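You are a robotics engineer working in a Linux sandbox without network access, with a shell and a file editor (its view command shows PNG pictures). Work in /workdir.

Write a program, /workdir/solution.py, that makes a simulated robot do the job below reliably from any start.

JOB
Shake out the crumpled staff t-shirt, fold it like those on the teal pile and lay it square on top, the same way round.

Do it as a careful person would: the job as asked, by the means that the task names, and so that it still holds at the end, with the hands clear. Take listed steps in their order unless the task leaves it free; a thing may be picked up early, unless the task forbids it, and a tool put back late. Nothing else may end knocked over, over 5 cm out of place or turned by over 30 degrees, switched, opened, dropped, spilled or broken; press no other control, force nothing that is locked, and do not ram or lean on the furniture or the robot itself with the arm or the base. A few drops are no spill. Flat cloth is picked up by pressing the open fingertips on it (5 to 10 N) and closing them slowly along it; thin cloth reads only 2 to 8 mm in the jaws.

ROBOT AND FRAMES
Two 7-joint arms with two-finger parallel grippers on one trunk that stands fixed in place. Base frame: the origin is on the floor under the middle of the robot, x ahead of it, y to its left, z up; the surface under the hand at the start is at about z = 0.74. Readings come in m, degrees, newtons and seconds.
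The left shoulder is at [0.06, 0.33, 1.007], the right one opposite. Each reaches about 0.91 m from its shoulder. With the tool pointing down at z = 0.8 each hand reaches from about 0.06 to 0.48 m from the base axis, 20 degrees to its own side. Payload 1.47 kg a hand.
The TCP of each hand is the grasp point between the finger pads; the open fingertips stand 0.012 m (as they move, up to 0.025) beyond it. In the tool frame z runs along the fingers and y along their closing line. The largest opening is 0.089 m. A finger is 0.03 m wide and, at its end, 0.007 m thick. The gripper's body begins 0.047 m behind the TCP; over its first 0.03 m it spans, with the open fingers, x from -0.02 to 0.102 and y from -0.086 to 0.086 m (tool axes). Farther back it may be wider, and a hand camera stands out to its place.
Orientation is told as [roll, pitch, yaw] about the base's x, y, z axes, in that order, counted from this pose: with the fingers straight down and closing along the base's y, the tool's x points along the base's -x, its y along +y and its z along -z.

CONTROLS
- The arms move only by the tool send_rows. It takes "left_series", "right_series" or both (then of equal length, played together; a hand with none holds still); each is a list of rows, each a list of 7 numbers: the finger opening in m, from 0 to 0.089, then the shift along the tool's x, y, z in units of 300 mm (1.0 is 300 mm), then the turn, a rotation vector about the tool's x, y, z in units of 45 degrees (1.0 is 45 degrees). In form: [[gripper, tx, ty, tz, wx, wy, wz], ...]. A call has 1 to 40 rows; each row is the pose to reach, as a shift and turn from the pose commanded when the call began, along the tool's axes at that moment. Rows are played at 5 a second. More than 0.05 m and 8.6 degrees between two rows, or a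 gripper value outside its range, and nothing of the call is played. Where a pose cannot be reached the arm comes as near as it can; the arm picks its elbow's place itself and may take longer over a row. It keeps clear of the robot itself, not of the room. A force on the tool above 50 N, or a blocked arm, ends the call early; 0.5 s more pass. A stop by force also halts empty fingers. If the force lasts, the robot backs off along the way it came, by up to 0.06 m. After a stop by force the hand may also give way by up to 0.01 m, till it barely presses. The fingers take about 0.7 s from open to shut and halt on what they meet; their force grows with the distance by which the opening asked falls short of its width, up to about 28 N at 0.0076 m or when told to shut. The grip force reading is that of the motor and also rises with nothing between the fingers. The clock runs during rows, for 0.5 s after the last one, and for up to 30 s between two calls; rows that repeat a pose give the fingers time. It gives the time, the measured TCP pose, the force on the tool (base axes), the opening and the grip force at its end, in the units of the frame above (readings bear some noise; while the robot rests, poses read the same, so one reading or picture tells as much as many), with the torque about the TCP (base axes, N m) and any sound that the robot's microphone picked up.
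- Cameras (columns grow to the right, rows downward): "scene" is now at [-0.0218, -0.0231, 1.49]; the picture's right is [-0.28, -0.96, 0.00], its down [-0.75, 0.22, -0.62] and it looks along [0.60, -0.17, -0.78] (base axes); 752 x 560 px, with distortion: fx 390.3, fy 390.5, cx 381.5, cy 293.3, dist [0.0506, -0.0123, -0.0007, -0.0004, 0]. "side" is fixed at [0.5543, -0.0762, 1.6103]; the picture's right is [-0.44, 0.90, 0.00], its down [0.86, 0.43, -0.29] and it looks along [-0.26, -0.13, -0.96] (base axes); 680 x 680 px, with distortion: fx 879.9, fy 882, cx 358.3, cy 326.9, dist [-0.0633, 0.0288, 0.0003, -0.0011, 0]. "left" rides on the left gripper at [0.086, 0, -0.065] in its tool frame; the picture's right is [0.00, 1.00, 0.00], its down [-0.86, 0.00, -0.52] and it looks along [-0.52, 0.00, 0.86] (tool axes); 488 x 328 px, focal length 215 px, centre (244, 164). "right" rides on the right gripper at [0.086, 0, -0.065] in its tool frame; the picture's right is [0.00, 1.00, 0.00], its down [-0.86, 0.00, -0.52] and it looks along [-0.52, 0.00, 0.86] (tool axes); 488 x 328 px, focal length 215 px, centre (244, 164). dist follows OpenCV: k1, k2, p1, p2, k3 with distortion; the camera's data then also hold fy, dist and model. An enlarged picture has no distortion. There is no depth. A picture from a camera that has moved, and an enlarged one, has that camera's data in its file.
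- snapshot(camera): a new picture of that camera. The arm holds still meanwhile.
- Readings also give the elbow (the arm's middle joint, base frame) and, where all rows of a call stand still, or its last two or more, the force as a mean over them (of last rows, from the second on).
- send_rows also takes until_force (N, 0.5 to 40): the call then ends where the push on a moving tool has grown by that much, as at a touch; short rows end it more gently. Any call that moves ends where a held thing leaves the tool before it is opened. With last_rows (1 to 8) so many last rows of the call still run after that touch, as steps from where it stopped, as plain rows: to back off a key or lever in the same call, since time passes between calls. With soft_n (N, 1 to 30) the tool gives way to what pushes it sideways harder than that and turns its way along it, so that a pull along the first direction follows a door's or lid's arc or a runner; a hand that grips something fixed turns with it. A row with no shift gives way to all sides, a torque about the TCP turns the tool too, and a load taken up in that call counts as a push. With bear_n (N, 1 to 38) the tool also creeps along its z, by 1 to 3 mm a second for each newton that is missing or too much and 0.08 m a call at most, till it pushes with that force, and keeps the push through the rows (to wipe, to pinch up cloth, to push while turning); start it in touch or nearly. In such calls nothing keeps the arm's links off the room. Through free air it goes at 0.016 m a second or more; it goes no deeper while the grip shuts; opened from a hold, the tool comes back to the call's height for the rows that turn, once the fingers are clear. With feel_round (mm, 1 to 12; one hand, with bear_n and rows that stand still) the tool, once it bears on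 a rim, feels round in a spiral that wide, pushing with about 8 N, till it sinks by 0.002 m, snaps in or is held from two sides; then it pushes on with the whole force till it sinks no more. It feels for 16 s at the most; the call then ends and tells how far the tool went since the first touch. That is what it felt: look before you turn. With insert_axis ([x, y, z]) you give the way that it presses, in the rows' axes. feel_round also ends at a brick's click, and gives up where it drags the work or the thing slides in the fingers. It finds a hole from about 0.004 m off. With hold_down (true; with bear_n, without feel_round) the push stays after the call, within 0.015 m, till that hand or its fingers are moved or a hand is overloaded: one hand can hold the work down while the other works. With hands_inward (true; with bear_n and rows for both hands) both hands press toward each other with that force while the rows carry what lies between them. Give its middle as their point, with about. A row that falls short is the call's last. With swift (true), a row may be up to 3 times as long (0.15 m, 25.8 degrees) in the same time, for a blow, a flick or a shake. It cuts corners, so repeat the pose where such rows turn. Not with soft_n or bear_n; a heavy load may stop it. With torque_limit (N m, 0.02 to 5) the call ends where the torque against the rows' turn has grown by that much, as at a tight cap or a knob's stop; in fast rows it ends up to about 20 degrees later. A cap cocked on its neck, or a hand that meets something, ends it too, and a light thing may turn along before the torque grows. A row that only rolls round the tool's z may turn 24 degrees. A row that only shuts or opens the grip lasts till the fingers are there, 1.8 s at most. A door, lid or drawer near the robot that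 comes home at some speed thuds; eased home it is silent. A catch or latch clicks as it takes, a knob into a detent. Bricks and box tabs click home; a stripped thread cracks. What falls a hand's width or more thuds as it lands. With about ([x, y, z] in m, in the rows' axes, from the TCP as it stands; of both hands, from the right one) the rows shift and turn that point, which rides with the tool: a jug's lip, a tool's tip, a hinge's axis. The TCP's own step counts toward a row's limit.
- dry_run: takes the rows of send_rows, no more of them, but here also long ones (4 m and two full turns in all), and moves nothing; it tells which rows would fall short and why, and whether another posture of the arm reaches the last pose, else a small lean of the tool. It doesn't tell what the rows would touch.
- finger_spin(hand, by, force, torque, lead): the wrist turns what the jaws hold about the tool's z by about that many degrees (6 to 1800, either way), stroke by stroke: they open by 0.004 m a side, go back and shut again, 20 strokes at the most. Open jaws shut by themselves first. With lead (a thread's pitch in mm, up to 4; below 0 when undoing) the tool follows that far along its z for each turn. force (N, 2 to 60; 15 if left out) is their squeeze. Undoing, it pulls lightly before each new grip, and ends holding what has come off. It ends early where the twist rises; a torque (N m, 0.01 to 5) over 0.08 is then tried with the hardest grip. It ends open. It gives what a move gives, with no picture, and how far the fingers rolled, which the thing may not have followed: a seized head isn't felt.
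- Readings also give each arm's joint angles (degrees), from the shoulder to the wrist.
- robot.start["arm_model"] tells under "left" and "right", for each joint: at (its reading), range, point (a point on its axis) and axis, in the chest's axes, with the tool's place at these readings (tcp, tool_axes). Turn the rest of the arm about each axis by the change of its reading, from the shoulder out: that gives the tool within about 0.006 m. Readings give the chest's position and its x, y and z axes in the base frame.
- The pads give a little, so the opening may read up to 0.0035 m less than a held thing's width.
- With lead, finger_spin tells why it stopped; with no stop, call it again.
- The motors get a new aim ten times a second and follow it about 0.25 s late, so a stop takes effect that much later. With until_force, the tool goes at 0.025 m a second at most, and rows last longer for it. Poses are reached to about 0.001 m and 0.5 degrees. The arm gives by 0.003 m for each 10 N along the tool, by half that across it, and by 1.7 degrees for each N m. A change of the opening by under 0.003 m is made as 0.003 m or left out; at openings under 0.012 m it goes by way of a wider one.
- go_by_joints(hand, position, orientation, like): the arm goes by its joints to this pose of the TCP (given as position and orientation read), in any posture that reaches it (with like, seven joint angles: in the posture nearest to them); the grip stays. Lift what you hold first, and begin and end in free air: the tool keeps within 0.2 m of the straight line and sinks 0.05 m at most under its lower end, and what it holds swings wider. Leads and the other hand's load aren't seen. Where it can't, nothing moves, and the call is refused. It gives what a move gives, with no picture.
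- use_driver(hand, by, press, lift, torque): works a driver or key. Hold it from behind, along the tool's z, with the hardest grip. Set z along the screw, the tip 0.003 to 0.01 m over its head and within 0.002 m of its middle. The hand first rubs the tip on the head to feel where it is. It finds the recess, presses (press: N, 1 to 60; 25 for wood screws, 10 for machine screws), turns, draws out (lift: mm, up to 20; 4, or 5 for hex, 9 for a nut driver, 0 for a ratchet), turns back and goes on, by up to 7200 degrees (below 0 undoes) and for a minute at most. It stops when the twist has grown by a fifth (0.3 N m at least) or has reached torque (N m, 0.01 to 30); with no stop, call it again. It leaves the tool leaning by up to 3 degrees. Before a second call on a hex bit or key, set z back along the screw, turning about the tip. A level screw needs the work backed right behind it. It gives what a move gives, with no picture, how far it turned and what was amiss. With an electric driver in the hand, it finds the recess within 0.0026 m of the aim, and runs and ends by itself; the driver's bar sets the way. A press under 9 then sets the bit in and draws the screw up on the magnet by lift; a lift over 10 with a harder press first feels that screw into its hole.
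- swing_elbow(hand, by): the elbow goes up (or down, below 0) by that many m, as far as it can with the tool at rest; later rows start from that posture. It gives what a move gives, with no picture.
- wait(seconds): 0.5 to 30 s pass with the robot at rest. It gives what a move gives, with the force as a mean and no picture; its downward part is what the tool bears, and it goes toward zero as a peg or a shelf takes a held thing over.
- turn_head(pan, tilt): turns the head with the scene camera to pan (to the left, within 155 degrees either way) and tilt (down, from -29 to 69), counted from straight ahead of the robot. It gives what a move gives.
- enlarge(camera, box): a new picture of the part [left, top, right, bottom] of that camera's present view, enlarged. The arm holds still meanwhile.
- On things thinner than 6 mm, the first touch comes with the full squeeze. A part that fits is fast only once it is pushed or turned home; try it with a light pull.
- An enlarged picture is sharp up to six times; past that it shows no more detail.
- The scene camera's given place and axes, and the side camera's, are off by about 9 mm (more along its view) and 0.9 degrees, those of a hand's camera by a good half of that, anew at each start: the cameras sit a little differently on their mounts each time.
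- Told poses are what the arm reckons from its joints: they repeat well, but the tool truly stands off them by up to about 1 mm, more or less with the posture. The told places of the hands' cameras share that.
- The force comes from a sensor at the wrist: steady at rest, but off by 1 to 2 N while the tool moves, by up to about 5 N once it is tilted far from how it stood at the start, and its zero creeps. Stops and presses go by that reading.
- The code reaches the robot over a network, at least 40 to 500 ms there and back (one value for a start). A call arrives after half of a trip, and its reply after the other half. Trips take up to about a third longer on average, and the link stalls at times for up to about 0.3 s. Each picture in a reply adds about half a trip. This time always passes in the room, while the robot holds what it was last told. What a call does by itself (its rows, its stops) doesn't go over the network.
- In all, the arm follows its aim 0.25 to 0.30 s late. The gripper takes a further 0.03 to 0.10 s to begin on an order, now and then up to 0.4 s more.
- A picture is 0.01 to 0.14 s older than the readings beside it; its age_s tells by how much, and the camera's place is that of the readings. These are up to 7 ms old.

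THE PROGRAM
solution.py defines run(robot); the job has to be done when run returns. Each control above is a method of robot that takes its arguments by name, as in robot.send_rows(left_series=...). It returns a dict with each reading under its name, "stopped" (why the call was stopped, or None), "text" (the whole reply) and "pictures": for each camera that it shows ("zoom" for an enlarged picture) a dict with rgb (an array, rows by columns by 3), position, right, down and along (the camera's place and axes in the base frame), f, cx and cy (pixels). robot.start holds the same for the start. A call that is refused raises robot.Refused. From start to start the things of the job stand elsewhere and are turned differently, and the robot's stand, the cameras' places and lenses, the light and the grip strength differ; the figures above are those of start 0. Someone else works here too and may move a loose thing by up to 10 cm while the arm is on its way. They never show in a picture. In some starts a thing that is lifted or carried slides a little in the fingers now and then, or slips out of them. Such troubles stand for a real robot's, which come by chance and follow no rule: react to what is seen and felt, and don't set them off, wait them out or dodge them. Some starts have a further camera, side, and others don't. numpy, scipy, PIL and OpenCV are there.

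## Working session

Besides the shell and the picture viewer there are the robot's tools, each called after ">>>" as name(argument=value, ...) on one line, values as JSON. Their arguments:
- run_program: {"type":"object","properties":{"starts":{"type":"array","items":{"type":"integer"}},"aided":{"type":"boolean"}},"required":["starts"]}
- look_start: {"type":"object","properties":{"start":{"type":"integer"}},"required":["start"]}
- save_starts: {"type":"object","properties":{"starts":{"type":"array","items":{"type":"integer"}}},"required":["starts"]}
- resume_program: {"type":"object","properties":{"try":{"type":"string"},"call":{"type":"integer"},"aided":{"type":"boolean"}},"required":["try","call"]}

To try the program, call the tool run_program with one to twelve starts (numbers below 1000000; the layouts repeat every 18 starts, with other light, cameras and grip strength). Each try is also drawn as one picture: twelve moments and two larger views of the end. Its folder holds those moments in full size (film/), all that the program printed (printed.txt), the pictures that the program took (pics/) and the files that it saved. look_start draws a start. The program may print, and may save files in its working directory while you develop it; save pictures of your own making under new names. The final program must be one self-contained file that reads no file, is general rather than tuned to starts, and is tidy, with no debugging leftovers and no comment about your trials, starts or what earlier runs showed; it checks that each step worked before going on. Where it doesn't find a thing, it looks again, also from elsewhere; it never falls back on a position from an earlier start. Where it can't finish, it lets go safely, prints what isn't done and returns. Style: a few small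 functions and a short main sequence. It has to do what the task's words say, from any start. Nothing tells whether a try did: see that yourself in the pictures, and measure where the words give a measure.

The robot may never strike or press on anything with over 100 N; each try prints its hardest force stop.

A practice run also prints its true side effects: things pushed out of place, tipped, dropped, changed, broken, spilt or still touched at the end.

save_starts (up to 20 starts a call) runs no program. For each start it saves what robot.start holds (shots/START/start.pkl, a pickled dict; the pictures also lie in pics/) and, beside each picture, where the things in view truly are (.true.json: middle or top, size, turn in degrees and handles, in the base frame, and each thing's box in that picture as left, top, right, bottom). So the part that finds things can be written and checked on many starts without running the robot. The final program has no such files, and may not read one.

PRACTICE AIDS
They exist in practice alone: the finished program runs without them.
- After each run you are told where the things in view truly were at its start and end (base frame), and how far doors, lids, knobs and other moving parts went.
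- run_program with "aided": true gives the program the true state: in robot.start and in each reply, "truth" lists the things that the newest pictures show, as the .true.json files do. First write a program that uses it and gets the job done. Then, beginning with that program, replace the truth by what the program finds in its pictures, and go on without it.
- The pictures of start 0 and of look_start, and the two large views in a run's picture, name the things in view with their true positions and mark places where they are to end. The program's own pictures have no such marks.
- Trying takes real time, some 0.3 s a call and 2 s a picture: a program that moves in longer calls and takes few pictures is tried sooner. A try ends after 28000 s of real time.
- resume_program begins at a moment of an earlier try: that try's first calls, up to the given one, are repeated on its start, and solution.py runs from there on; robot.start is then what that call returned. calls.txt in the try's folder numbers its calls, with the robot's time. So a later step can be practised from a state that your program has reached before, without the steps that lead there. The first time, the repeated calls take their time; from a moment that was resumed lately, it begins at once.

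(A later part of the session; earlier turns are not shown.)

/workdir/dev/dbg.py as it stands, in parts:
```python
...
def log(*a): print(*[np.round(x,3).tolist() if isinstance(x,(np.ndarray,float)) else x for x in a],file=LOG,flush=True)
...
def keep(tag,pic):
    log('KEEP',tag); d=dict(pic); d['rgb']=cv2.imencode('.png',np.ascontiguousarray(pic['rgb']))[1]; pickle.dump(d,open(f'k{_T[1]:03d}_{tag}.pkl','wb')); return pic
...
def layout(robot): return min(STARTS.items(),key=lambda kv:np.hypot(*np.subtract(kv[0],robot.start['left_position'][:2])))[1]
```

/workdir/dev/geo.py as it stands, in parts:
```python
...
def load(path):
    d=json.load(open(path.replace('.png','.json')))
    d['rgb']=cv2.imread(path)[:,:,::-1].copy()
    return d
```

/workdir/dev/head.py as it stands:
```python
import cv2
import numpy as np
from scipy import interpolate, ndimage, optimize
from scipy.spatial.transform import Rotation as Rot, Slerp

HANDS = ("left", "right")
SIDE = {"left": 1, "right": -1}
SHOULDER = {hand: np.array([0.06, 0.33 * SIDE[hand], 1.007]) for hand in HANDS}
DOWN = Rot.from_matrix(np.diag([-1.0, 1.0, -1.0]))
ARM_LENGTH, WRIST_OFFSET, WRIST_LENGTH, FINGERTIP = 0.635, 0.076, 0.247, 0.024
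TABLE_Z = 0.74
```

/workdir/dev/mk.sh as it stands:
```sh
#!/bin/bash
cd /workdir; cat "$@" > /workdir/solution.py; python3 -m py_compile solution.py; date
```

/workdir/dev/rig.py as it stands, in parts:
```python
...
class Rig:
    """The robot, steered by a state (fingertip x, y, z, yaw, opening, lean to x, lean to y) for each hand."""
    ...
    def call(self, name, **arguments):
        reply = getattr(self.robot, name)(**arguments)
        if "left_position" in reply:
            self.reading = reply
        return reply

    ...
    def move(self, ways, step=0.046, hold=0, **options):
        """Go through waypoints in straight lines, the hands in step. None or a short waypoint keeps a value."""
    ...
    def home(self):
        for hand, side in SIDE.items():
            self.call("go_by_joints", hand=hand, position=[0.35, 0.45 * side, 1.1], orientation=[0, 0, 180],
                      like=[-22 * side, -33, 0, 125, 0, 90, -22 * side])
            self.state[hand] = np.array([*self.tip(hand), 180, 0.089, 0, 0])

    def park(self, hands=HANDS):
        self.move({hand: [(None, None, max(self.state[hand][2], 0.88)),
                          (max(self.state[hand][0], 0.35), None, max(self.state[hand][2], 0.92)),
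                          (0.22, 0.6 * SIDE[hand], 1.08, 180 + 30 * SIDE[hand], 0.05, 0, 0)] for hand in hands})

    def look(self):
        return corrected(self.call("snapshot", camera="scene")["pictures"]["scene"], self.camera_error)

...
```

View /workdir/start0/pics/000_scene.png

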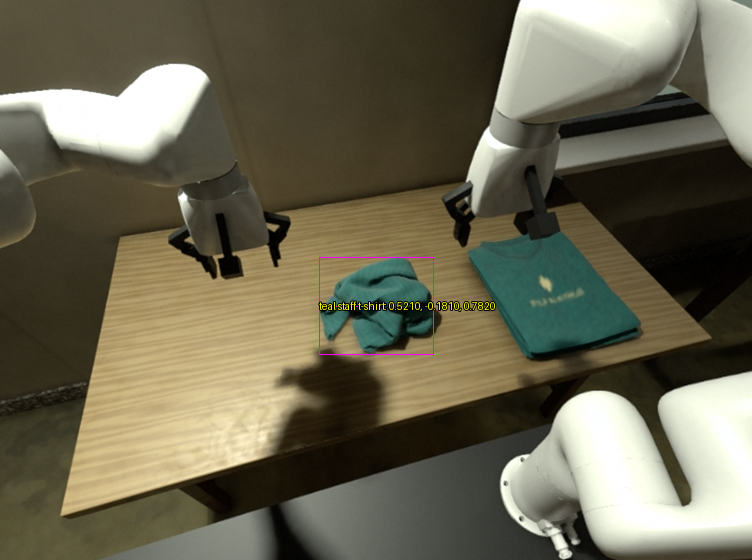

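```bash
cd /workdir && cat dev/kv.py dev/lib.py dev/fake.py dev/fake2.py /tmp/w/t.py; ls runs/007_start9; cat runs/007_start9/log.txt | cut -c1-200
```

```text
"""kv.py RUN "[starts]" tag,tag [opts]: top views of kept pictures -> dev/m.png"""
import sys,glob; sys.path.insert(0,'/workdir/dev')
from geo import *
def kload(f):
    d=pickle.load(open(f,'rb')); d['rgb']=cv2.imdecode(d['rgb'],1); return d
def kv(run,starts,tags,res=0.0028,x0=0.14,x1=0.98,w=1.0,z=0.745,cols=1,raw=(),auto=False,out='/workdir/dev/m.png'):
    rows=[]
    for s in starts:
        row=[]
        for t in tags:
            t0,_,i=t.partition(':'); fs=sorted(glob.glob(f'/workdir/runs/{run}_start{s}/k???_{t0}.pkl')); H=len(np.arange(x1,x0,-res)); W=int(w/res)
            try: f=fs[int(i or -1)]
            except IndexError: row.append(np.zeros((H,W,3),np.uint8)); continue
            d=kload(f)
            if t0 in raw: im=cv2.resize(d['rgb'],(W,H),interpolation=cv2.INTER_AREA)
            else:
                v=topview(d,z,0.15,1.0,-0.9,0.9,0.01).astype(float); m=(v[...,1]-v[...,0])/(v[...,1]+v[...,0]+20)>0.08
                n,L,st,c=cv2.connectedComponentsWithStats(m.astype(np.uint8)); ok=[j for j in range(1,n) if st[j,4]>150]
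                j=min(ok,key=lambda j:c[j,0]) if ok else 0; yc=0.9-(st[j,0]+st[j,2]/2)*0.01; xc=1.0-(st[j,1]+st[j,3]/2)*0.01; dx=xc-(x0+x1)/2 if auto else 0
                im=cv2.resize(topview(d,z,x0+dx,x1+dx,yc-w/2,yc+w/2,res),(W,H))
            im=im[:,:,::-1].copy(); cv2.putText(im,f'{s}:{f.split("/")[-1][1:-4]}',(3,14),0,0.5,(0,255,255),1); row.append(im)
        rows.append(np.hstack(row))
    while len(rows)%cols: rows.append(np.zeros_like(rows[0]))
    cv2.imwrite(out,np.vstack([np.hstack(rows[i:i+cols]) for i in range(0,len(rows),cols)]))
if __name__=='__main__':
    kv(sys.argv[1],eval(sys.argv[2]),sys.argv[3].split(','),**(eval('dict(%s)'%sys.argv[4]) if len(sys.argv)>4 else {}))
import pickle,glob,re,time,json,sys
exec(open('/workdir/dev/head.py').read()+open('/workdir/dev/see.py').read())
def kload(f):
    d=pickle.load(open(f,'rb')); d['rgb']=cv2.imdecode(d['rgb'],1); return d
def kf(run,s,tag,i=-1): return kload(sorted(glob.glob(f'/workdir/runs/{run}_start{s}/k???_{tag}.pkl'))[i])
PILE={0:(.475,-.574),1:(.425,-.424),2:(.475,-.524),3:(.475,-.474),4:(.425,-.424),5:(.425,-.424),6:(.425,-.224),7:(.475,-.574),8:(.575,-.574),9:(.525,-.524),10:(.425,-.324),11:(.425,-.524),12:(.625,-.624),13:(.525,-.474),16:(.425,-.324),17:(.575,-.574)}
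def px(p): p=np.asarray(p); return np.stack([(p[...,1]-MAP_Y[0,0])/CELL,(p[...,0]-MAP_X[0,0])/CELL],-1)
def dots(im,P,c,r=1):
    for q in px(P).reshape(-1,2): cv2.circle(im,(int(round(q[0])),int(round(q[1]))),r,c,-1)
def crop(im,c,w=0.9,h=0.8,t='',k=1.0):
    q=px(c); W,H=int(w/CELL),int(h/CELL); o=cv2.getRectSubPix(im,(W,H),(float(q[0]),float(q[1])))[::-1,::-1,::-1].copy()
    if k!=1: o=cv2.resize(o,None,fx=k,fy=k,interpolation=cv2.INTER_AREA if k<1 else cv2.INTER_CUBIC)
    cv2.putText(o,t,(3,14),0,0.45,(0,255,255),1); return o
def sheet(ims,cols,out='/workdir/dev/m.png'):
    while len(ims)%cols: ims=ims+[np.zeros_like(ims[0])]
    cv2.imwrite(out,np.vstack([np.hstack(ims[i:i+cols]) for i in range(0,len(ims),cols)]))
"""kinematic stand-in: checks row limits only"""
import numpy as np, pickle, json
from scipy.spatial.transform import Rotation as Rot
R0=np.diag([-1.,1.,-1.])
class Fake:
    class Refused(Exception): pass
    def __init__(s,k):
        s.start=pickle.load(open(f'/workdir/shots/{k}/start.pkl','rb')); s.start['truth']=json.load(open(f'/workdir/shots/{k}/pics/000_scene.true.json'))['things']
        s.r=dict(s.start); s.r['text']=''
    def _r(s): return dict(s.r)
    def send_rows(s,left_series=None,right_series=None,swift=False,**kw):
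        n=0
        for h,rows in (('left',left_series),('right',right_series)):
            if rows is None: continue
            rows=np.array(rows); n=len(rows); assert 1<=n<=40
            p=np.vstack([[0,0,0],rows[:,1:4]*0.3]); w=Rot.from_rotvec(np.vstack([[0,0,0],rows[:,4:]*np.pi/4])); k=3 if swift else 1
            assert np.linalg.norm(np.diff(p,axis=0),axis=1).max()<=0.05*k,np.linalg.norm(np.diff(p,axis=0),axis=1)
            assert np.degrees((w[:-1].inv()*w[1:]).magnitude()).max()<=8.6*k
            Q=Rot.from_euler('xyz',s.r[h+'_orientation'],degrees=True).as_matrix()@R0
            s.r[h+'_position']=(np.array(s.r[h+'_position'])+Q@p[-1]).tolist(); s.r[h+'_orientation']=Rot.from_matrix(Q@w[-1].as_matrix()@R0.T).as_euler('xyz',degrees=True).tolist()
            s.r[h+'_opening']=max(rows[-1,0],0.004)
        s.r['clock']=round(s.r['clock']+n*0.2+0.7,1); return s._r()
    def go_by_joints(s,hand,position,orientation,like=None):
        s.r[hand+'_position']=position; s.r[hand+'_orientation']=orientation; return s._r()
    def turn_head(s,**k): return s._r()
    def wait(s,**k): return s._r()
    def snapshot(s,camera): return s._r()
    def enlarge(s,camera,box): r=s._r(); r['pictures']={'zoom':s.r['pictures'][camera]}; return r
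"""kinematic stand-in with a painted top view: checks row limits, reach, shoulder clearance, hand distance"""
import sys; sys.path[:0]=['/workdir','/workdir/dev']
import solution as S, fake, numpy as np, cv2, pickle, glob
from scipy.spatial.transform import Rotation as Rot
def paint(poly):
    m=np.zeros(S.MAP_X.shape,np.uint8); q=np.stack([(poly[:,1]-S.MAP_Y[0,0])/S.CELL,(poly[:,0]-S.MAP_X[0,0])/S.CELL],1)
    cv2.fillPoly(m,[np.round(q).astype(np.int32)],1); return m>0
def seg(a,b,c,d):
    t=np.linspace(0,1,15)[:,None]; P=a+t*(b-a); Q=c+t*(d-c); return np.linalg.norm(P[:,None]-Q[None],axis=2).min()
def links(h,tcp,ax):
    z=ax.apply([0,0,1]); w=tcp-0.247*z; s=S.SHOULDER[h]; o=s-w; o-=z*(o@z); j=w+0.076*o/np.linalg.norm(o)
    d=np.linalg.norm(j-s); a=(0.298**2-0.351**2+d*d)/(2*d); e=(j-s)/d; up=np.array([0,0,1.])-e*e[2]; up/=np.linalg.norm(up)
    el=s+a*e+up*np.sqrt(max(0.298**2-a*a,0))
    return [(tcp-0.05*z,w-0.04*z),(w,j),(j,el),(el,s)],d
class Check:
    def __init__(s): s.w={}
    def note(s,key,val,tag):
        if (key,tag) not in s.w or val<s.w[key,tag]: s.w[key,tag]=val
def watch(chk):
    play=S.Rig.play
    def p(self,paths,**kw):
        import inspect; names=[f.function for f in inspect.stack()]; tag=[n for n in names if n not in('p','move','together','grip','pinch','park')][0]
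        for i in range(len(next(iter(paths.values())))):
            L={}
            for h in S.HANDS:
                tcp,ax=paths[h][i][:2] if h in paths else self.pose(h)
                L[h],d=links(h,tcp,ax); chk.note('reach',0.645-d,tag)
                if tcp[2]<1.15: chk.note('base',np.linalg.norm(tcp[:2]-S.SHOULDER[h][:2])-0.21,tag)
                yaw=S.heading(ax.apply([1,0,0])); chk.note('wall',self.wall-max(tcp[0]+ax.apply([x,y,-0.07])[0] for x in(-0.02,0.11) for y in(-0.086,0.086)),tag)
            chk.note('arms',min(seg(*a,*b) for a in L['left'] for b in L['right'])-0.14,tag)
        return play(self,paths,**kw)
    S.Rig.play=p; return play
S.PILE={0:(.475,-.574),1:(.425,-.424),2:(.475,-.524),3:(.475,-.474),4:(.425,-.424),5:(.425,-.424),6:(.425,-.224),7:(.475,-.574),8:(.575,-.574),9:(.525,-.524),10:(.425,-.324),11:(.425,-.524),12:(.625,-.624),13:(.525,-.474),16:(.425,-.324),17:(.575,-.574)}
exec(open('/workdir/dev/fake2.py').read())
for k in [5,6,16,3,2,13,9,8,12]:
    r=fake.Fake(k); px,py=S.PILE[k]; chk=Check(); old=watch(chk); S.Rig.wall=px+0.465
    S.calibrate=lambda g,p: None
    def init(s,rig): s.top=0.779; s.pile=np.array([px-0.015,py,180.]); s.size=np.array([0.264,0.335]); s.near,s.far,s.left=px-0.23,px+0.47,py+1.024; s.right=py+0.142
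    S.Scene.__init__=init
    xe=px-0.235; yc=py+0.572; end=min(xe+0.565,0.86); c=np.array([max(xe+0.225,0.39),py+0.522])
    def rect(fr,w,l): return S.on_table(np.array(fr),[(-w,-l),(w,-l),(w,l),(-w,l)])
    fr=np.array([end-0.28,yc+0.28,315.]); sh=S.on_table(fr,S.EDGE); sh[:,0]=np.minimum(sh[:,0],end+0.03)
    f2=np.array([end-0.2,yc+0.36,268.]); n=max(xe+0.045,0.29)
    seq=[rect([xe+0.25,py+0.48,0],0.12,0.12),rect([xe+0.2,yc,0],0.3,0.06),sh,S.on_table(f2,S.EDGE),rect([*c,255],0.137,0.325),rect([n+0.17,max(c[1],0.15),180],0.137,0.17)]
    seq.append(seq[-1]); it=iter(seq)
    def cloth(s,pic,z=0): m=paint(next(it)); return m,m
    S.Scene.cloth=cloth
    S.run(r); S.Rig.play=old; print(k,r.r['clock'],{a:round(float(v),3) for a,v in chk.w.items() if v<0.01})
calls.txt
film
film.png
k012_scene.pkl
k013_lay.pkl
k019_rope.pkl
k028_lay.pkl
k034_rope.pkl
k043_lay.pkl
k052_lay.pkl
k057_hang.pkl
k062_strip.pkl
k067_hang2.pkl
k071_bundle.pkl
k072_bz.pkl
k077_hang2.pkl
k081_again.pkl
k082_az.pkl
log.txt
pics
printed.txt
solution.py
{'lead': 0.05, 'arc': 0, 'w1': 0.05, 'inset': 0.035, 'w2': 0.05, 'f2': 7, 'v3': 0.02, 'yaw3': 90}
1 go_by_joints 3.3 r4 | l [0.35, 0.45, 1.076] F[0.0, 0.2, 0.3] o0.0888 | r [0.388, -0.253, 1.039] F[0.0, 0.2, -0.1] o0.0888 
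2 go_by_joints 6.8 r5 | l [0.35, 0.45, 1.076] F[0.0, 0.0, 0.5] o0.0888 | r [0.35, -0.45, 1.076] F[-0.3, 0.4, 0.1] o0.0888 
3 turn_head 8.0 r1 | l [0.35, 0.45, 1.076] F[-0.2, 0.1, 0.4] o0.0888 | r [0.35, -0.45, 1.076] F[0.0, 0.2, 0.0] o0.0888 
4 snapshot 8.0 r1 | l [0.35, 0.45, 1.076] F[-0.2, 0.1, 0.4] o0.0888 | r [0.35, -0.45, 1.076] F[0.0, 0.2, 0.0] o0.0888 
   TRUE [[0.505, -0.101, 0.742], [0.445, -0.158, 0.741], [0.577, -0.215, 0.741], [0.429, -0.046, 0.741]] [0.563, -0.15, 0.748] 0.13 0.869
5 send_rows 10.4 r2 | l [0.34, 0.2, 0.93] F[-0.2, 0.0, 0.3] o0.0888 | r [0.34, -0.2, 0.929] F[-0.2, 0.0, 0.1] o0.0888 
6 enlarge 10.4 r1 | l [0.34, 0.2, 0.93] F[-0.2, 0.0, 0.3] o0.0888 | r [0.34, -0.2, 0.929] F[-0.2, 0.0, 0.1] o0.0888 
cal [-10, 29] 0.888
7 enlarge 10.4 r1 | l [0.34, 0.2, 0.93] F[-0.2, 0.0, 0.3] o0.0888 | r [0.34, -0.2, 0.929] F[-0.2, 0.0, 0.1] o0.0888 
cal [-27, 18] 0.711
8 send_rows 13.4 r2 | l [0.58, 0.201, 0.93] F[0.0, -0.1, 0.3] o0.0888 | r [0.58, -0.2, 0.93] F[-0.1, -0.3, 0.1] o0.0888 
9 enlarge 13.4 r1 | l [0.58, 0.201, 0.93] F[0.0, -0.1, 0.3] o0.0888 | r [0.58, -0.2, 0.93] F[-0.1, -0.3, 0.1] o0.0888 
cal [-16, 33] 0.854
10 enlarge 13.4 r1 | l [0.58, 0.201, 0.93] F[0.0, -0.1, 0.3] o0.0888 | r [0.58, -0.2, 0.93] F[-0.1, -0.3, 0.1] o0.0888 
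cal [-31, 29] 0.702
camera [-0.001, -0.001, -0.01, 0.011, 0.011, 0.008] 0.363 4
11 send_rows 18.2 r5 | l [0.222, 0.602, 1.081] F[0.1, 0.1, 0.4] o0.0495 | r [0.22, -0.599, 1.08] F[-0.3, 0.1, 0.0] o0.0495 
12 snapshot 18.2 r1 | l [0.222, 0.602, 1.081] F[0.1, 0.1, 0.4] o0.0495 | r [0.22, -0.599, 1.08] F[-0.3, 0.1, 0.0] o0.0495 
   TRUE [[0.505, -0.101, 0.742], [0.445, -0.158, 0.741], [0.577, -0.215, 0.741], [0.429, -0.046, 0.741]] [0.563, -0.15, 0.748] 0.13 0.869
KEEP scene
scene [0.508, -0.524, 179.514] [0.26, 0.33] 0.297 0.993 0.502
13 snapshot 18.2 r1 | l [0.222, 0.602, 1.081] F[0.1, 0.1, 0.4] o0.0495 | r [0.22, -0.599, 1.08] F[-0.3, 0.1, 0.0] o0.0495 
   TRUE [[0.505, -0.101, 0.742], [0.445, -0.158, 0.741], [0.577, -0.215, 0.741], [0.429, -0.046, 0.741]] [0.563, -0.15, 0.748] 0.13 0.869
KEEP lay
14 send_rows 24.4 r18 | l [0.449, -0.053, 0.749] F[-0.2, -0.2, 0.2] o0.0495 | r [0.22, -0.599, 1.08] F[-0.1, 0.2, -0.1] o0.0495 
15 send_rows 32.1 r134 | l [0.451, -0.053, 0.743] F[0.4, 0.7, 6.8] o0.0076 | r [0.22, -0.599, 1.08] F[-0.1, 0.2, 0.0] o0.0495 
16 send_rows 37.3 r110 | l [0.454, -0.215, 1.525] F[1.0, -0.5, -0.7] o0.0076 | r [0.22, -0.599, 1.08] F[-0.1, 0.1, 0.4] o0.0495 
17 send_rows 41.2 r51 | l [0.446, -0.214, 1.53] F[0.9, -0.4, -0.6] o0.0076 | r [0.22, -0.599, 1.08] F[-0.2, 0.1, 0.1] o0.0495 
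18 send_rows 46.8 r71 | l [0.449, 0.464, 0.898] F[-0.1, -0.5, 0.0] o0.0073 | r [0.22, -0.599, 1.08] F[-0.3, 0.3, 0.3] o0.0495 
19 snapshot 46.8 r3 | l [0.449, 0.464, 0.898] F[-0.1, -0.5, 0.0] o0.0073 | r [0.22, -0.599, 1.08] F[-0.3, 0.3, 0.3] o0.0495 
   TRUE [[0.473, 0.027, 0.769], [0.451, -0.07, 0.742], [0.531, -0.085, 0.741], [0.432, 0.466, 0.911]] [0.434, 0.183, 0.787] 0.26 0.916
KEEP rope
20 send_rows 51.9 r73 | l [0.45, 0.464, 0.898] F[0.2, -0.6, -0.2] o0.0073 | r [0.544, -0.071, 0.753] F[-0.4, -0.1, 0.3] o0.0495 
21 send_rows 55.1 r53 | l [0.449, 0.464, 0.898] F[0.2, -0.6, -0.1] o0.0073 | r [0.547, -0.069, 0.743] F[-0.3, -0.2, 8.1] o0.004 
22 send_rows 59.5 r70 | l [0.478, 0.317, 1.27] F[-0.3, -0.3, -0.4] o0.0073 | r [0.477, -0.225, 1.266] F[-0.3, 0.3, -0.5] o0.004 
23 send_rows 63.3 r67 | l [0.477, 0.386, 1.269] F[-0.2, -2.7, -0.9] o0.0076 | r [0.478, -0.294, 1.269] F[-0.2, 2.8, -0.3] o0.0043 stopped in row 3 (left hand): the force on the tool changed by as much
span 0.665
24 send_rows 66.5 r49 | l [0.477, 0.368, 1.271] F[-0.1, -0.7, -0.6] o0.0073 | r [0.477, -0.278, 1.271] F[0.0, 1.0, -0.4] o0.004 
25 send_rows 71.9 r82 | l [0.846, 0.38, 0.756] F[-0.7, -1.4, 0.2] o0.0076 | r [0.845, -0.287, 0.756] F[-1.0, 1.9, 0.8] o0.004 
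26 send_rows 73.1 r15 | l [0.847, 0.38, 0.757] F[-0.1, 0.0, 0.1] o0.0601 | r [0.844, -0.287, 0.756] F[-0.3, 0.1, 0.0] o0.0597 
27 send_rows 79.0 r17 | l [0.22, 0.599, 1.08] F[-0.1, -0.1, 0.0] o0.0508 | r [0.22, -0.601, 1.08] F[-0.2, 0.0, 0.3] o0.0505 
28 snapshot 79.0 r2 | l [0.22, 0.599, 1.08] F[-0.1, -0.1, 0.0] o0.0508 | r [0.22, -0.601, 1.08] F[-0.2, 0.0, 0.3] o0.0505 
   TRUE [[0.416, 0.293, 0.742], [0.376, -0.153, 0.742], [0.838, -0.284, 0.743], [0.846, 0.395, 0.746]] [0.716, 0.049, 0.746] 0.72 0.773
KEEP lay
fit [0.901, 0.107, 166.49] 0.008826417 0.1873456 0 0.259
29 send_rows 86.3 r19 | l [0.865, 0.392, 0.753] F[0.1, -0.3, 0.5] o0.0508 | r [0.22, -0.601, 1.08] F[-0.3, 0.1, -0.1] o0.0505 
30 send_rows 89.3 r38 | l [0.871, 0.39, 0.75] F[0.3, -2.1, 6.7] o0.0043 | r [0.22, -0.601, 1.08] F[-0.3, 0.1, 0.0] o0.0505 
31 send_rows 96.0 r83 | l [0.45, -0.218, 1.521] F[1.0, -0.8, -0.6] o0.0036 | r [0.22, -0.601, 1.08] F[-0.2, 0.2, 0.2] o0.0505 
32 send_rows 99.0 r32 | l [0.447, -0.214, 1.53] F[0.7, -0.7, -0.6] o0.0036 | r [0.22, -0.601, 1.08] F[-0.2, 0.4, 0.4] o0.0505 
33 send_rows 104.3 r63 | l [0.45, 0.467, 0.901] F[0.1, -0.6, 0.3] o0.0036 | r [0.22, -0.601, 1.08] F[-0.1, 0.4, 0.1] o0.0505 
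34 snapshot 104.3 r3 | l [0.45, 0.467, 0.901] F[0.1, -0.6, 0.3] o0.0036 | r [0.22, -0.601, 1.08] F[-0.1, 0.4, 0.1] o0.0505 
   TRUE [[0.527, 0.119, 0.742], [0.567, -0.176, 0.742], [0.443, -0.171, 0.741], [0.44, 0.468, 0.904]] [0.419, 0.174, 0.742] 0.32 0.926
KEEP rope
35 send_rows 109.6 r53 | l [0.45, 0.467, 0.901] F[0.0, -0.3, 0.0] o0.0036 | r [0.557, -0.181, 0.754] F[-0.3, 0.7, 0.2] o0.0505 
36 send_rows 113.0 r40 | l [0.45, 0.467, 0.902] F[0.2, -0.6, 0.1] o0.0036 | r [0.558, -0.181, 0.744] F[-0.8, 0.6, 6.5] o0.0053 
37 send_rows 117.1 r49 | l [0.478, 0.373, 1.27] F[0.1, -0.4, -0.3] o0.0036 | r [0.48, -0.28, 1.267] F[-0.2, 0.9, -0.4] o0.005 
38 send_rows 120.4 r30 | l [0.477, 0.427, 1.27] F[0.0, -3.2, -0.4] o0.0036 | r [0.476, -0.335, 1.269] F[-0.1, 3.7, -0.6] o0.0053 stopped in row 2 (left hand): the force on the tool changed by as much 
span 0.747
39 send_rows 123.5 r49 | l [0.477, 0.41, 1.271] F[-0.2, -1.8, 0.0] o0.0036 | r [0.478, -0.319, 1.272] F[-0.3, 2.2, 0.2] o0.005 
40 send_rows 128.9 r67 | l [0.844, 0.421, 0.754] F[-0.4, -2.6, 0.9] o0.0036 | r [0.843, -0.327, 0.754] F[-0.8, 2.2, 0.2] o0.005 
41 send_rows 130.2 r16 | l [0.844, 0.422, 0.755] F[0.1, -0.2, 0.1] o0.0597 | r [0.843, -0.328, 0.754] F[-0.1, 0.0, 0.5] o0.0597 
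42 send_rows 135.2 r10 | l [0.22, 0.598, 1.08] F[0.1, -0.1, 0.2] o0.0508 | r [0.22, -0.6, 1.079] F[0.2, 0.0, 0.0] o0.0505 
43 snapshot 135.2 r1 | l [0.22, 0.598, 1.08] F[0.1, -0.1, 0.2] o0.0508 | r [0.22, -0.6, 1.079] F[0.2, 0.0, 0.0] o0.0505 
   TRUE [[0.595, -0.04, 0.742], [0.87, -0.335, 0.751], [0.428, -0.125, 0.744], [0.842, 0.409, 0.75]] [0.549, 0.233, 0.742] 0.64 0.779
KEEP lay
fit [0.534, 0.244, 320.098] 0.0066832663 0.018255994 0 0.231
44 send_rows 142.4 r14 | l [0.478, 0.05, 0.752] F[0.3, -0.3, 0.6] o0.0508 | r [0.898, -0.334, 0.75] F[-0.3, 0.0, 4.2] o0.0505 
45 send_rows 150.1 r98 | l [0.48, 0.05, 0.743] F[0.7, -0.2, 6.7] o0.0063 | r [0.902, -0.333, 0.752] F[-0.8, 1.9, 7.5] o0.0033 
46 send_rows 154.2 r52 | l [0.478, 0.319, 1.265] F[0.0, -0.8, -1.1] o0.0033 | r [0.482, -0.227, 1.265] F[0.3, 2.0, -1.1] o0.0033 
47 send_rows 155.9 r20 | l [0.477, 0.332, 1.27] F[-0.1, -4.1, -0.3] o0.0036 | r [0.479, -0.242, 1.269] F[0.0, 4.1, 0.0] o0.0033 stopped in row 1 (left hand): the force on the tool changed by as much a
span 0.559
48 send_rows 159.3 r48 | l [0.477, 0.316, 1.269] F[0.0, -0.8, -0.4] o0.0033 | r [0.477, -0.225, 1.27] F[-0.2, 1.2, -0.6] o0.0033 
49 send_rows 164.6 r60 | l [0.844, 0.325, 0.757] F[-0.3, -1.7, 1.0] o0.0036 | r [0.844, -0.232, 0.759] F[-0.2, 1.7, 1.0] o0.0033 
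50 send_rows 165.8 r14 | l [0.843, 0.325, 0.755] F[0.2, -0.1, 0.1] o0.0601 | r [0.844, -0.233, 0.757] F[-0.4, 0.3, 0.5] o0.0597 
51 send_rows 171.7 r24 | l [0.218, 0.6, 1.077] F[0.0, -0.4, 0.3] o0.0508 | r [0.223, -0.604, 1.078] F[-0.1, 0.4, 0.3] o0.0505 
52 snapshot 171.7 r2 | l [0.218, 0.6, 1.077] F[0.0, -0.4, 0.3] o0.0508 | r [0.223, -0.604, 1.078] F[-0.1, 0.4, 0.3] o0.0505 
   TRUE [[0.415, -0.206, 0.742], [0.816, -0.244, 0.752], [0.731, 0.257, 0.747], [0.491, 0.328, 0.741]] [0.726, 0.42, 0.742] 0.81 0.786
KEEP lay
fit [0.732, 0.44, 262.748] 0.0045317844 0.013043791 254 0.287
line [0.723, 0.437, 263.191] [0.735, 0.414, 261.63] [0.582, 0.393] [0.51, -0.197]
53 send_rows 179.1 r17 | l [0.581, 0.393, 0.751] F[0.3, -0.3, 0.3] o0.0508 | r [0.51, -0.199, 0.751] F[0.0, 0.5, 0.5] o0.0505 
54 send_rows 186.7 r79 | l [0.584, 0.393, 0.743] F[-0.9, -0.7, 8.0] o0.0036 | r [0.513, -0.199, 0.743] F[0.9, 1.0, 6.7] o0.0076 
55 send_rows 190.3 r46 | l [0.645, 0.273, 1.254] F[0.2, -0.6, -0.8] o0.0036 | r [0.49, -0.307, 1.257] F[0.6, 0.7, -0.1] o0.0036 
56 send_rows 192.7 r29 | l [0.643, 0.272, 1.261] F[-0.2, -0.5, -0.3] o0.0036 | r [0.488, -0.307, 1.26] F[-0.1, 1.0, -0.2] o0.0036 
57 snapshot 192.7 r2 | l [0.643, 0.272, 1.261] F[-0.2, -0.5, -0.3] o0.0036 | r [0.488, -0.307, 1.26] F[-0.1, 1.0, -0.2] o0.0036 
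   TRUE [[0.478, -0.331, 1.177], [0.49, -0.326, 0.907], [0.653, 0.178, 0.791], [0.628, 0.204, 1.055]] [0.664, 0.308, 1.147] 0.14 1.28
KEEP hang
58 send_rows 195.3 r29 | l [0.518, 0.307, 1.24] F[0.0, -0.4, -0.4] o0.0036 | r [0.363, -0.273, 1.24] F[0.1, 0.8, 0.0] o0.0036 
59 send_rows 203.2 r93 | l [0.478, 0.316, 0.755] F[0.5, -0.7, 0.2] o0.0036 | r [0.324, -0.262, 0.755] F[-0.2, 0.1, 0.5] o0.0036 
60 send_rows 204.3 r14 | l [0.478, 0.316, 0.755] F[0.3, -0.6, 0.3] o0.0396 | r [0.324, -0.262, 0.755] F[-0.4, 0.1, 0.3] o0.0396 
61 send_rows 207.9 r8 | l [0.22, 0.602, 1.08] F[0.0, -0.3, -0.2] o0.0488 | r [0.22, -0.599, 1.08] F[0.1, 0.3, 0.4] o0.0488 
strip target [0.517, -0.004] 255 0.134
62 snapshot 207.9 r2 | l [0.22, 0.602, 1.08] F[0.0, -0.3, -0.2] o0.0488 | r [0.22, -0.599, 1.08] F[0.1, 0.3, 0.4] o0.0488 
   TRUE [[0.384, -0.306, 0.747], [0.458, -0.318, 0.742], [0.484, 0.216, 0.741], [0.649, 0.205, 0.747]] [0.601, 0.327, 0.742] 0.5 0.769
KEEP strip
strip [0.52, 0.015, 255.782] [-0.118, 0.135, -0.324, 0.34] 0.253 0.664
63 send_rows 213.0 r10 | l [0.435, 0.023, 0.761] F[0.3, -0.2, 0.6] o0.0488 | r [0.615, -0.022, 0.757] F[-0.7, 0.2, 0.5] o0.0488 
64 send_rows 216.7 r50 | l [0.443, 0.021, 0.748] F[-0.3, -0.1, 7.0] o0.0023 | r [0.617, -0.021, 0.746] F[0.3, 0.4, 6.8] o0.0056 
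65 send_rows 220.3 r51 | l [0.551, 0.075, 1.127] F[-0.1, -0.5, -0.1] o0.0023 | r [0.661, -0.069, 1.125] F[-0.3, 0.4, -0.6] o0.0053 
66 send_rows 223.2 r32 | l [0.688, 0.24, 1.111] F[0.1, -0.2, -0.4] o0.0023 | r [0.688, 0.061, 1.109] F[0.0, 0.4, -0.6] o0.005 
67 snapshot 223.2 r2 | l [0.688, 0.24, 1.111] F[0.1, -0.2, -0.4] o0.0023 | r [0.688, 0.061, 1.109] F[0.0, 0.4, -0.6] o0.005 
   TRUE [[0.66, 0.312, 0.776], [0.677, 0.085, 0.779], [0.672, 0.15, 0.84], [0.662, 0.237, 0.809]] [0.737, 0.107, 0.778] 0.11 1.128
KEEP hang2
68 send_rows 227.4 r54 | l [0.354, 0.239, 0.759] F[0.8, -0.2, 0.9] o0.0023 | r [0.355, 0.061, 0.759] F[0.3, -0.1, 1.4] o0.005 
69 send_rows 228.6 r15 | l [0.354, 0.239, 0.759] F[0.0, -0.3, 0.5] o0.0393 | r [0.355, 0.06, 0.759] F[-0.2, -0.2, 0.6] o0.0396 
70 send_rows 233.5 r16 | l [0.22, 0.599, 1.081] F[0.3, -0.4, 0.2] o0.0485 | r [0.222, -0.6, 1.079] F[0.0, 0.1, 0.4] o0.0488 
bundle target 0.337 0.15
71 snapshot 233.5 r2 | l [0.22, 0.599, 1.081] F[0.3, -0.4, 0.2] o0.0485 | r [0.222, -0.6, 1.079] F[0.0, 0.1, 0.4] o0.0488 
   TRUE [[0.634, 0.318, 0.745], [0.64, 0.079, 0.751], [0.6, 0.141, 0.75], [0.606, 0.236, 0.743]] [0.681, 0.105, 0.742] 0.31 0.787
KEEP bundle
72 enlarge 233.5 r1 | l [0.22, 0.599, 1.081] F[0.3, -0.4, 0.2] o0.0485 | r [0.222, -0.6, 1.079] F[0.0, 0.1, 0.4] o0.0488 
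KEEP bz
bundle [0.516, 0.169, 182.681] [-0.16, 0.171, -0.153, 0.173] 0.331 0.327
73 send_rows 238.3 r9 | l [0.358, 0.287, 0.77] F[0.3, -0.4, 0.6] o0.0485 | r [0.369, 0.025, 0.769] F[-0.4, 0.5, -0.1] o0.0488 
74 send_rows 243.7 r61 | l [0.361, 0.288, 0.744] F[0.7, -0.8, 7.4] o0.0023 | r [0.372, 0.026, 0.748] F[0.9, -0.4, 7.3] o0.0036 
75 send_rows 246.9 r31 | l [0.556, 0.285, 1.066] F[0.2, -0.5, -0.2] o0.002 | r [0.57, 0.028, 1.064] F[-0.3, 0.5, -0.4] o0.0033 
76 send_rows 249.6 r25 | l [0.696, 0.187, 1.11] F[0.3, -0.4, -0.3] o0.002 | r [0.696, -0.074, 1.11] F[0.0, 0.7, -0.3] o0.0033 
77 snapshot 249.6 r2 | l [0.696, 0.187, 1.11] F[0.3, -0.4, -0.3] o0.002 | r [0.696, -0.074, 1.11] F[0.0, 0.7, -0.3] o0.0033 
   TRUE [[0.737, 0.223, 0.796], [0.71, -0.04, 0.779], [0.707, 0.017, 0.845], [0.686, 0.155, 0.83]] [0.743, -0.035, 0.787] 0.11 1.136
KEEP hang2
78 send_rows 254.1 r41 | l [0.366, 0.189, 0.758] F[0.5, -0.4, 0.6] o0.002 | r [0.367, -0.075, 0.758] F[0.6, 0.4, 1.9] o0.0033 
79 send_rows 255.3 r10 | l [0.366, 0.189, 0.757] F[0.3, -0.5, 0.1] o0.0399 | r [0.367, -0.075, 0.758] F[-0.4, 0.3, 0.6] o0.0399 
80 send_rows 260.2 r11 | l [0.218, 0.599, 1.08] F[0.4, -0.4, 0.2] o0.0492 | r [0.22, -0.6, 1.08] F[-0.3, 0.9, 0.4] o0.0492 
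bundle target 0.347 0.057
81 snapshot 260.2 r1 | l [0.218, 0.599, 1.08] F[0.4, -0.4, 0.2] o0.0492 | r [0.22, -0.6, 1.08] F[-0.3, 0.9, 0.4] o0.0492 
   TRUE [[0.665, 0.23, 0.75], [0.666, -0.049, 0.747], [0.622, 0.011, 0.749], [0.617, 0.151, 0.743]] [0.687, -0.041, 0.742] 0.34 0.787
KEEP again
82 enlarge 260.2 r1 | l [0.218, 0.599, 1.08] F[0.4, -0.4, 0.2] o0.0492 | r [0.22, -0.6, 1.08] F[-0.3, 0.9, 0.4] o0.0492 
KEEP az
again [0.519, 0.048, 173.449] [-0.19, 0.168, -0.166, 0.177] 0.358 0.342
```

```bash
cd /workdir && python3 dev/kv.py 007 "[9]" lay:1,lay:2,lay:3,strip,bundle,again "res=0.002,w=0.9,cols=1" && python3 -c "
import cv2,numpy as np
m=cv2.imread('dev/m.png'); w=m.shape[1]//2
cv2.imwrite('dev/m.png',np.vstack([m[:,:w],m[:,w:]]))"
```

```text
(no output)
```

View /workdir/dev/m.png

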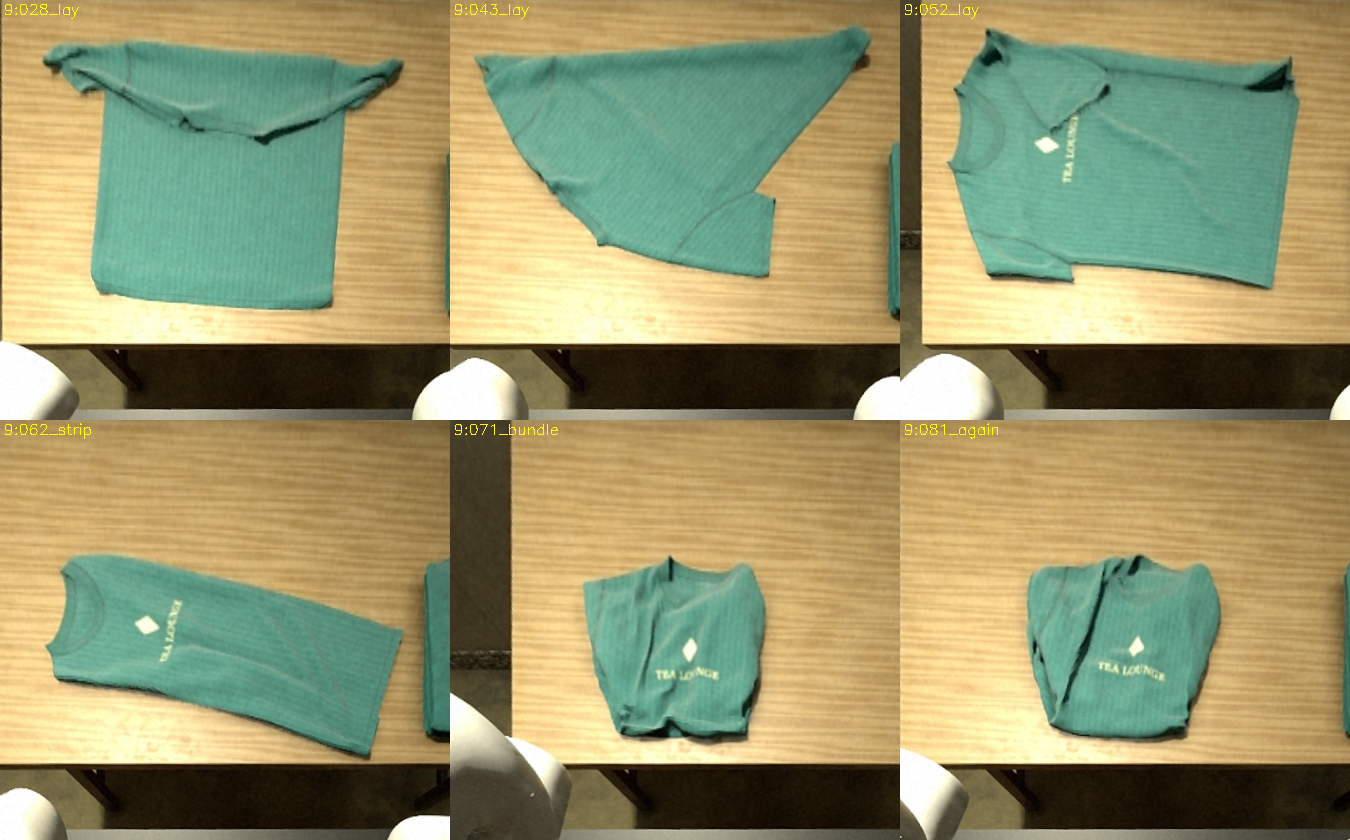

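```bash
cd /workdir
python3 dev/kv.py 007 "[5,4,1,11,6,16,3,2,13,9,8,12]" lay:1 "res=0.0026,w=0.95,cols=4"
```

```text
(no output)
```

View /workdir/dev/m.png

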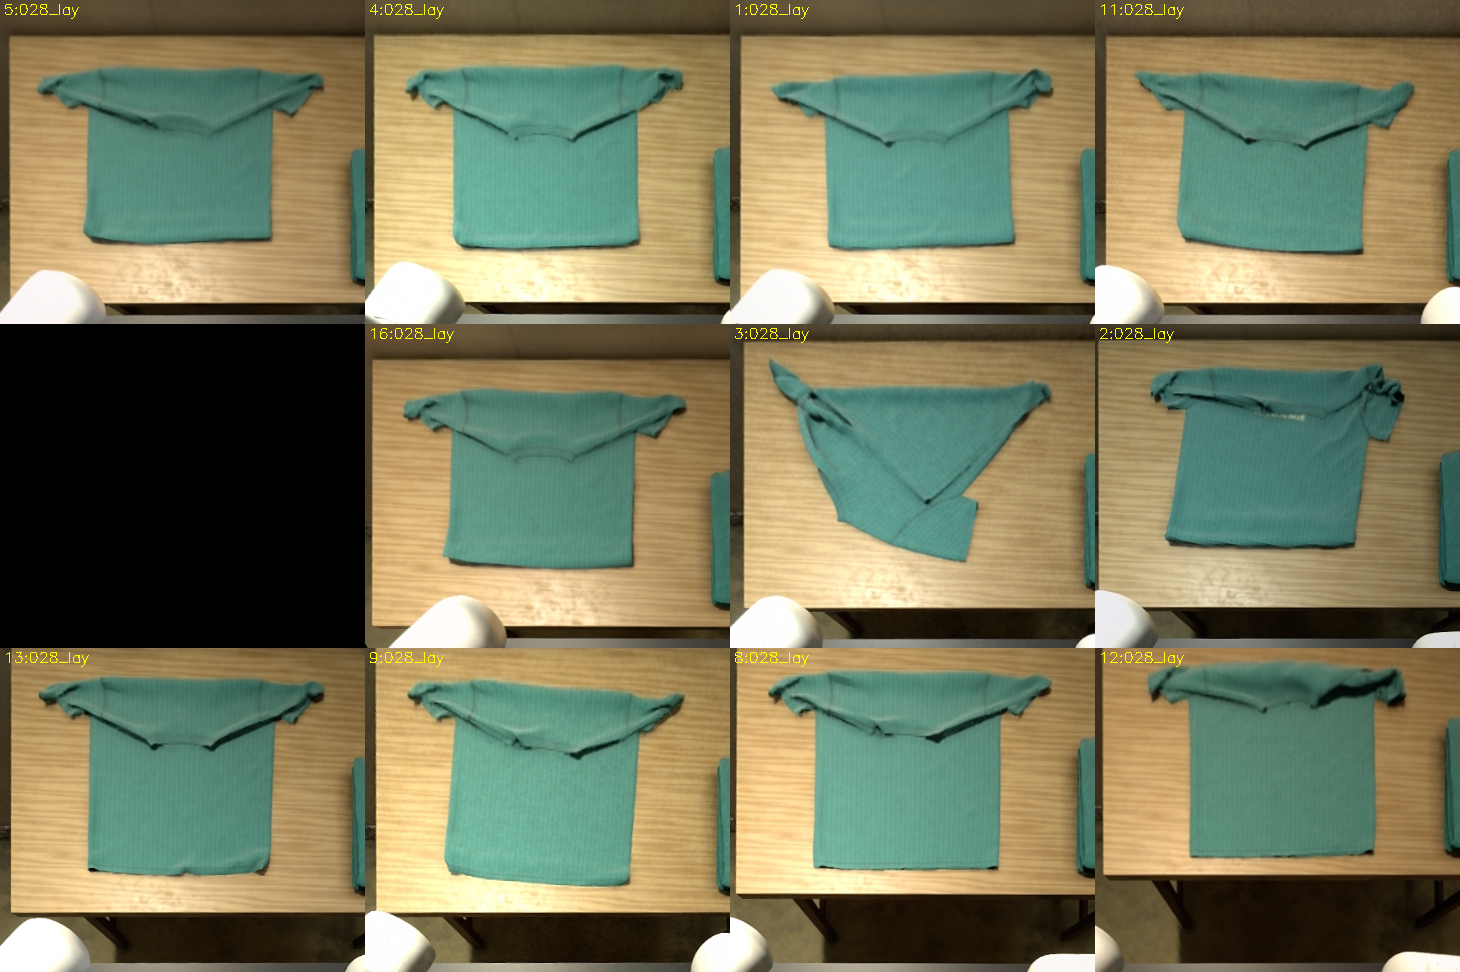

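```bash
cd /workdir && cat > dev/k1.py <<'E'
def both(xn,y,z,lean,yaws=(90,270)):
    return {"left":(xn,y,z,yaws[0],0.004,0,-lean[0]),"right":(xn+0.27,y,z,yaws[1],0.004,0,lean[1])}
def run(robot):
    g=Rig(robot); k=layout(robot); t0=time.time(); print('begin',time.strftime('%X'))
    g.home(); g.call('turn_head',pan=0,tilt=56)
    def J(): log('   J',g.reading['left_joint angles'],g.reading['right_joint angles'],g.reading['left_elbow'],g.reading['right_elbow'])
    if k==6:
      for xn,cy,yb in ((0.26,-0.1,0.16),(0.26,-0.18,0.09),(0.31,-0.23,0.04),(0.41,-0.23,0.04),(0.46,-0.28,0.0)):
        log('CASE',xn,cy)
        try:
            g.park(); x=max(xn,0.32)
            for p in (both(x,yb,0.92,(0,15)),both(x,yb,1.29,(30,30)),both(xn,cy-0.09,1.28,(70,70)),both(xn,cy+0.187,1.04,(30,30)),both(xn,cy-0.122,0.81,(35,15)),both(xn,cy-0.122,0.9,(35,15))):
                g.move({h:[p[h]] for h in HANDS}); J()
                if p['left'][2] in (1.28,0.81): keep('hang',g.look())
            g.move({h:[both(xn,0.0,0.95,(10,20))[h]] for h in HANDS})
        except Exception as e:
            log('EXC',repr(e)); J(); keep('exc',g.look()); g.home()
    else:
        g.park(); pic=g.look(); top=0.779
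        def truth():
            g.look(); log('   PILE',[(t['name'][:12],{a:b for a,b in t.items() if a in('middle','top','turn','turn_deg','position')}) for t in g.truth if 'staff' not in t['name']])
        truth(); px,py={12:(.625,-.624),16:(.425,-.324)}[k]; y=py
        for side,d in ((-1,0.07),(1,0.10),(-1,0.03)):
            yaw=180-90*side; c=y-side*(0.137+0.015)
            g.move({'right':[(px,c-side*0.03,0.92,yaw,0.089,0,0),(None,None,0.735)]})
            g.move({'right':[(px,c+side*d,0.735)]},step=0.02); y+=side*d
            g.move({'right':[(px,c+side*(d-0.03),0.735),(None,None,0.92)]}); g.park(['right']); truth(); J()
    print('end',time.strftime('%X'))
E
dev/mk.sh dev/head.py dev/see.py dev/rig.py dev/dbg.py dev/k1.py; python3 -c "
import json; print(json.load(open('/workdir/shots/12/pics/000_scene.true.json')))"
```

```text
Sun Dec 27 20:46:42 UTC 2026
{'time_s': 0.0, 'things': [{'name': 'teal staff t-shirt', 'centre': [0.654, -0.165, 0.782], 'corners': [[0.77, -0.22, 0.751], [0.655, -0.014, 0.748], [0.579, -0.026, 0.747], [0.566, -0.262, 0.763]], 'top_z': 0.869, 'own_corners': [[0.649, -0.102, 0.742], [0.57, -0.128, 0.741], [0.664, -0.236, 0.741], [0.604, -0.02, 0.741]], 'lies_open': 0.13, 'neck': [0.68, -0.171, 0.748], 'box': [355, 251, 455, 333]}, {'name': 'folded teal t-shirt', 'centre': [0.625, -0.624, 0.769], 'size': [0.286, 0.372, 0.02], 'yaw': -89.0, 'tilt': 0, 'foot_top_z': [0.76, 0.779], 'box': [522, 241, 670, 340]}]}
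```

```bash
cd /workdir && sed -i "s/if a in('middle','top','turn','turn_deg','position')/if a in('centre','yaw')/" dev/k1.py && dev/mk.sh dev/head.py dev/see.py dev/rig.py dev/dbg.py dev/k1.py
```

```text
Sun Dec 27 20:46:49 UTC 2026
```

>>> run_program(starts=[6], aided=true)

```text
start 6: the program ran to its end; ended at 141 s after 52 calls; force stops 1, the hardest at 57 N; side effects: none; picture: runs/008_start6/film.png
truly, at the start (base frame, m): teal staff t-shirt middle [0.416, 0.263, 0.782], its own corners (two of the hem, then the upper outer ends) [[0.39, 0.321, 0.742], [0.325, 0.269, 0.741], [0.451, 0.2, 0.741], [0.319, 0.382, 0.741]], the middle of its top edge [0.444, 0.267, 0.748], 13% lying open; folded teal t-shirt middle [0.425, -0.224, 0.769], turned -89.0 degrees; folded teal t-shirt middle [0.431, -0.232, 0.749], turned -91.0 degrees
truly, at the end (base frame, m): teal staff t-shirt middle [0.416, 0.263, 0.782], its own corners (two of the hem, then the upper outer ends) [[0.39, 0.321, 0.742], [0.325, 0.269, 0.741], [0.451, 0.2, 0.741], [0.319, 0.382, 0.741]], the middle of its top edge [0.444, 0.267, 0.748], 13% lying open; folded teal t-shirt middle [0.425, -0.224, 0.769], turned -89.0 degrees; folded teal t-shirt middle [0.431, -0.232, 0.749], turned -91.0 degrees
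begin 20:47:42
end 20:49:27
```

>>> run_program(starts=[12,16], aided=true)

```text
start 12: the program ran to its end; ended at 51 s after 21 calls; force stops 0; side effects: none; picture: runs/009_start12/film.png
truly, at the start (base frame, m): teal staff t-shirt middle [0.654, -0.165, 0.782], its own corners (two of the hem, then the upper outer ends) [[0.649, -0.102, 0.742], [0.57, -0.128, 0.741], [0.664, -0.236, 0.741], [0.604, -0.02, 0.741]], the middle of its top edge [0.68, -0.171, 0.748], 13% lying open; folded teal t-shirt middle [0.625, -0.624, 0.769], turned -89.0 degrees
truly, at the end (base frame, m): teal staff t-shirt middle [0.654, -0.165, 0.782], its own corners (two of the hem, then the upper outer ends) [[0.649, -0.102, 0.742], [0.57, -0.128, 0.741], [0.664, -0.236, 0.741], [0.604, -0.02, 0.741]], the middle of its top edge [0.68, -0.171, 0.748], 13% lying open
begin 20:50:04
end 20:50:46

start 16: the program ran to its end; ended at 54 s after 21 calls; force stops 0; side effects: none; picture: runs/009_start16/film.png
truly, at the start (base frame, m): teal staff t-shirt middle [0.493, 0.122, 0.782], its own corners (two of the hem, then the upper outer ends) [[0.459, 0.175, 0.742], [0.402, 0.115, 0.741], [0.536, 0.064, 0.741], [0.38, 0.226, 0.741]], the middle of its top edge [0.52, 0.129, 0.748], 13% lying open; folded teal t-shirt middle [0.425, -0.324, 0.769], turned -89.0 degrees
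truly, at the end (base frame, m): teal staff t-shirt middle [0.493, 0.122, 0.782], its own corners (two of the hem, then the upper outer ends) [[0.459, 0.175, 0.742], [0.402, 0.115, 0.741], [0.536, 0.064, 0.741], [0.38, 0.226, 0.741]], the middle of its top edge [0.52, 0.129, 0.748], 13% lying open
begin 20:50:06
end 20:50:47
```

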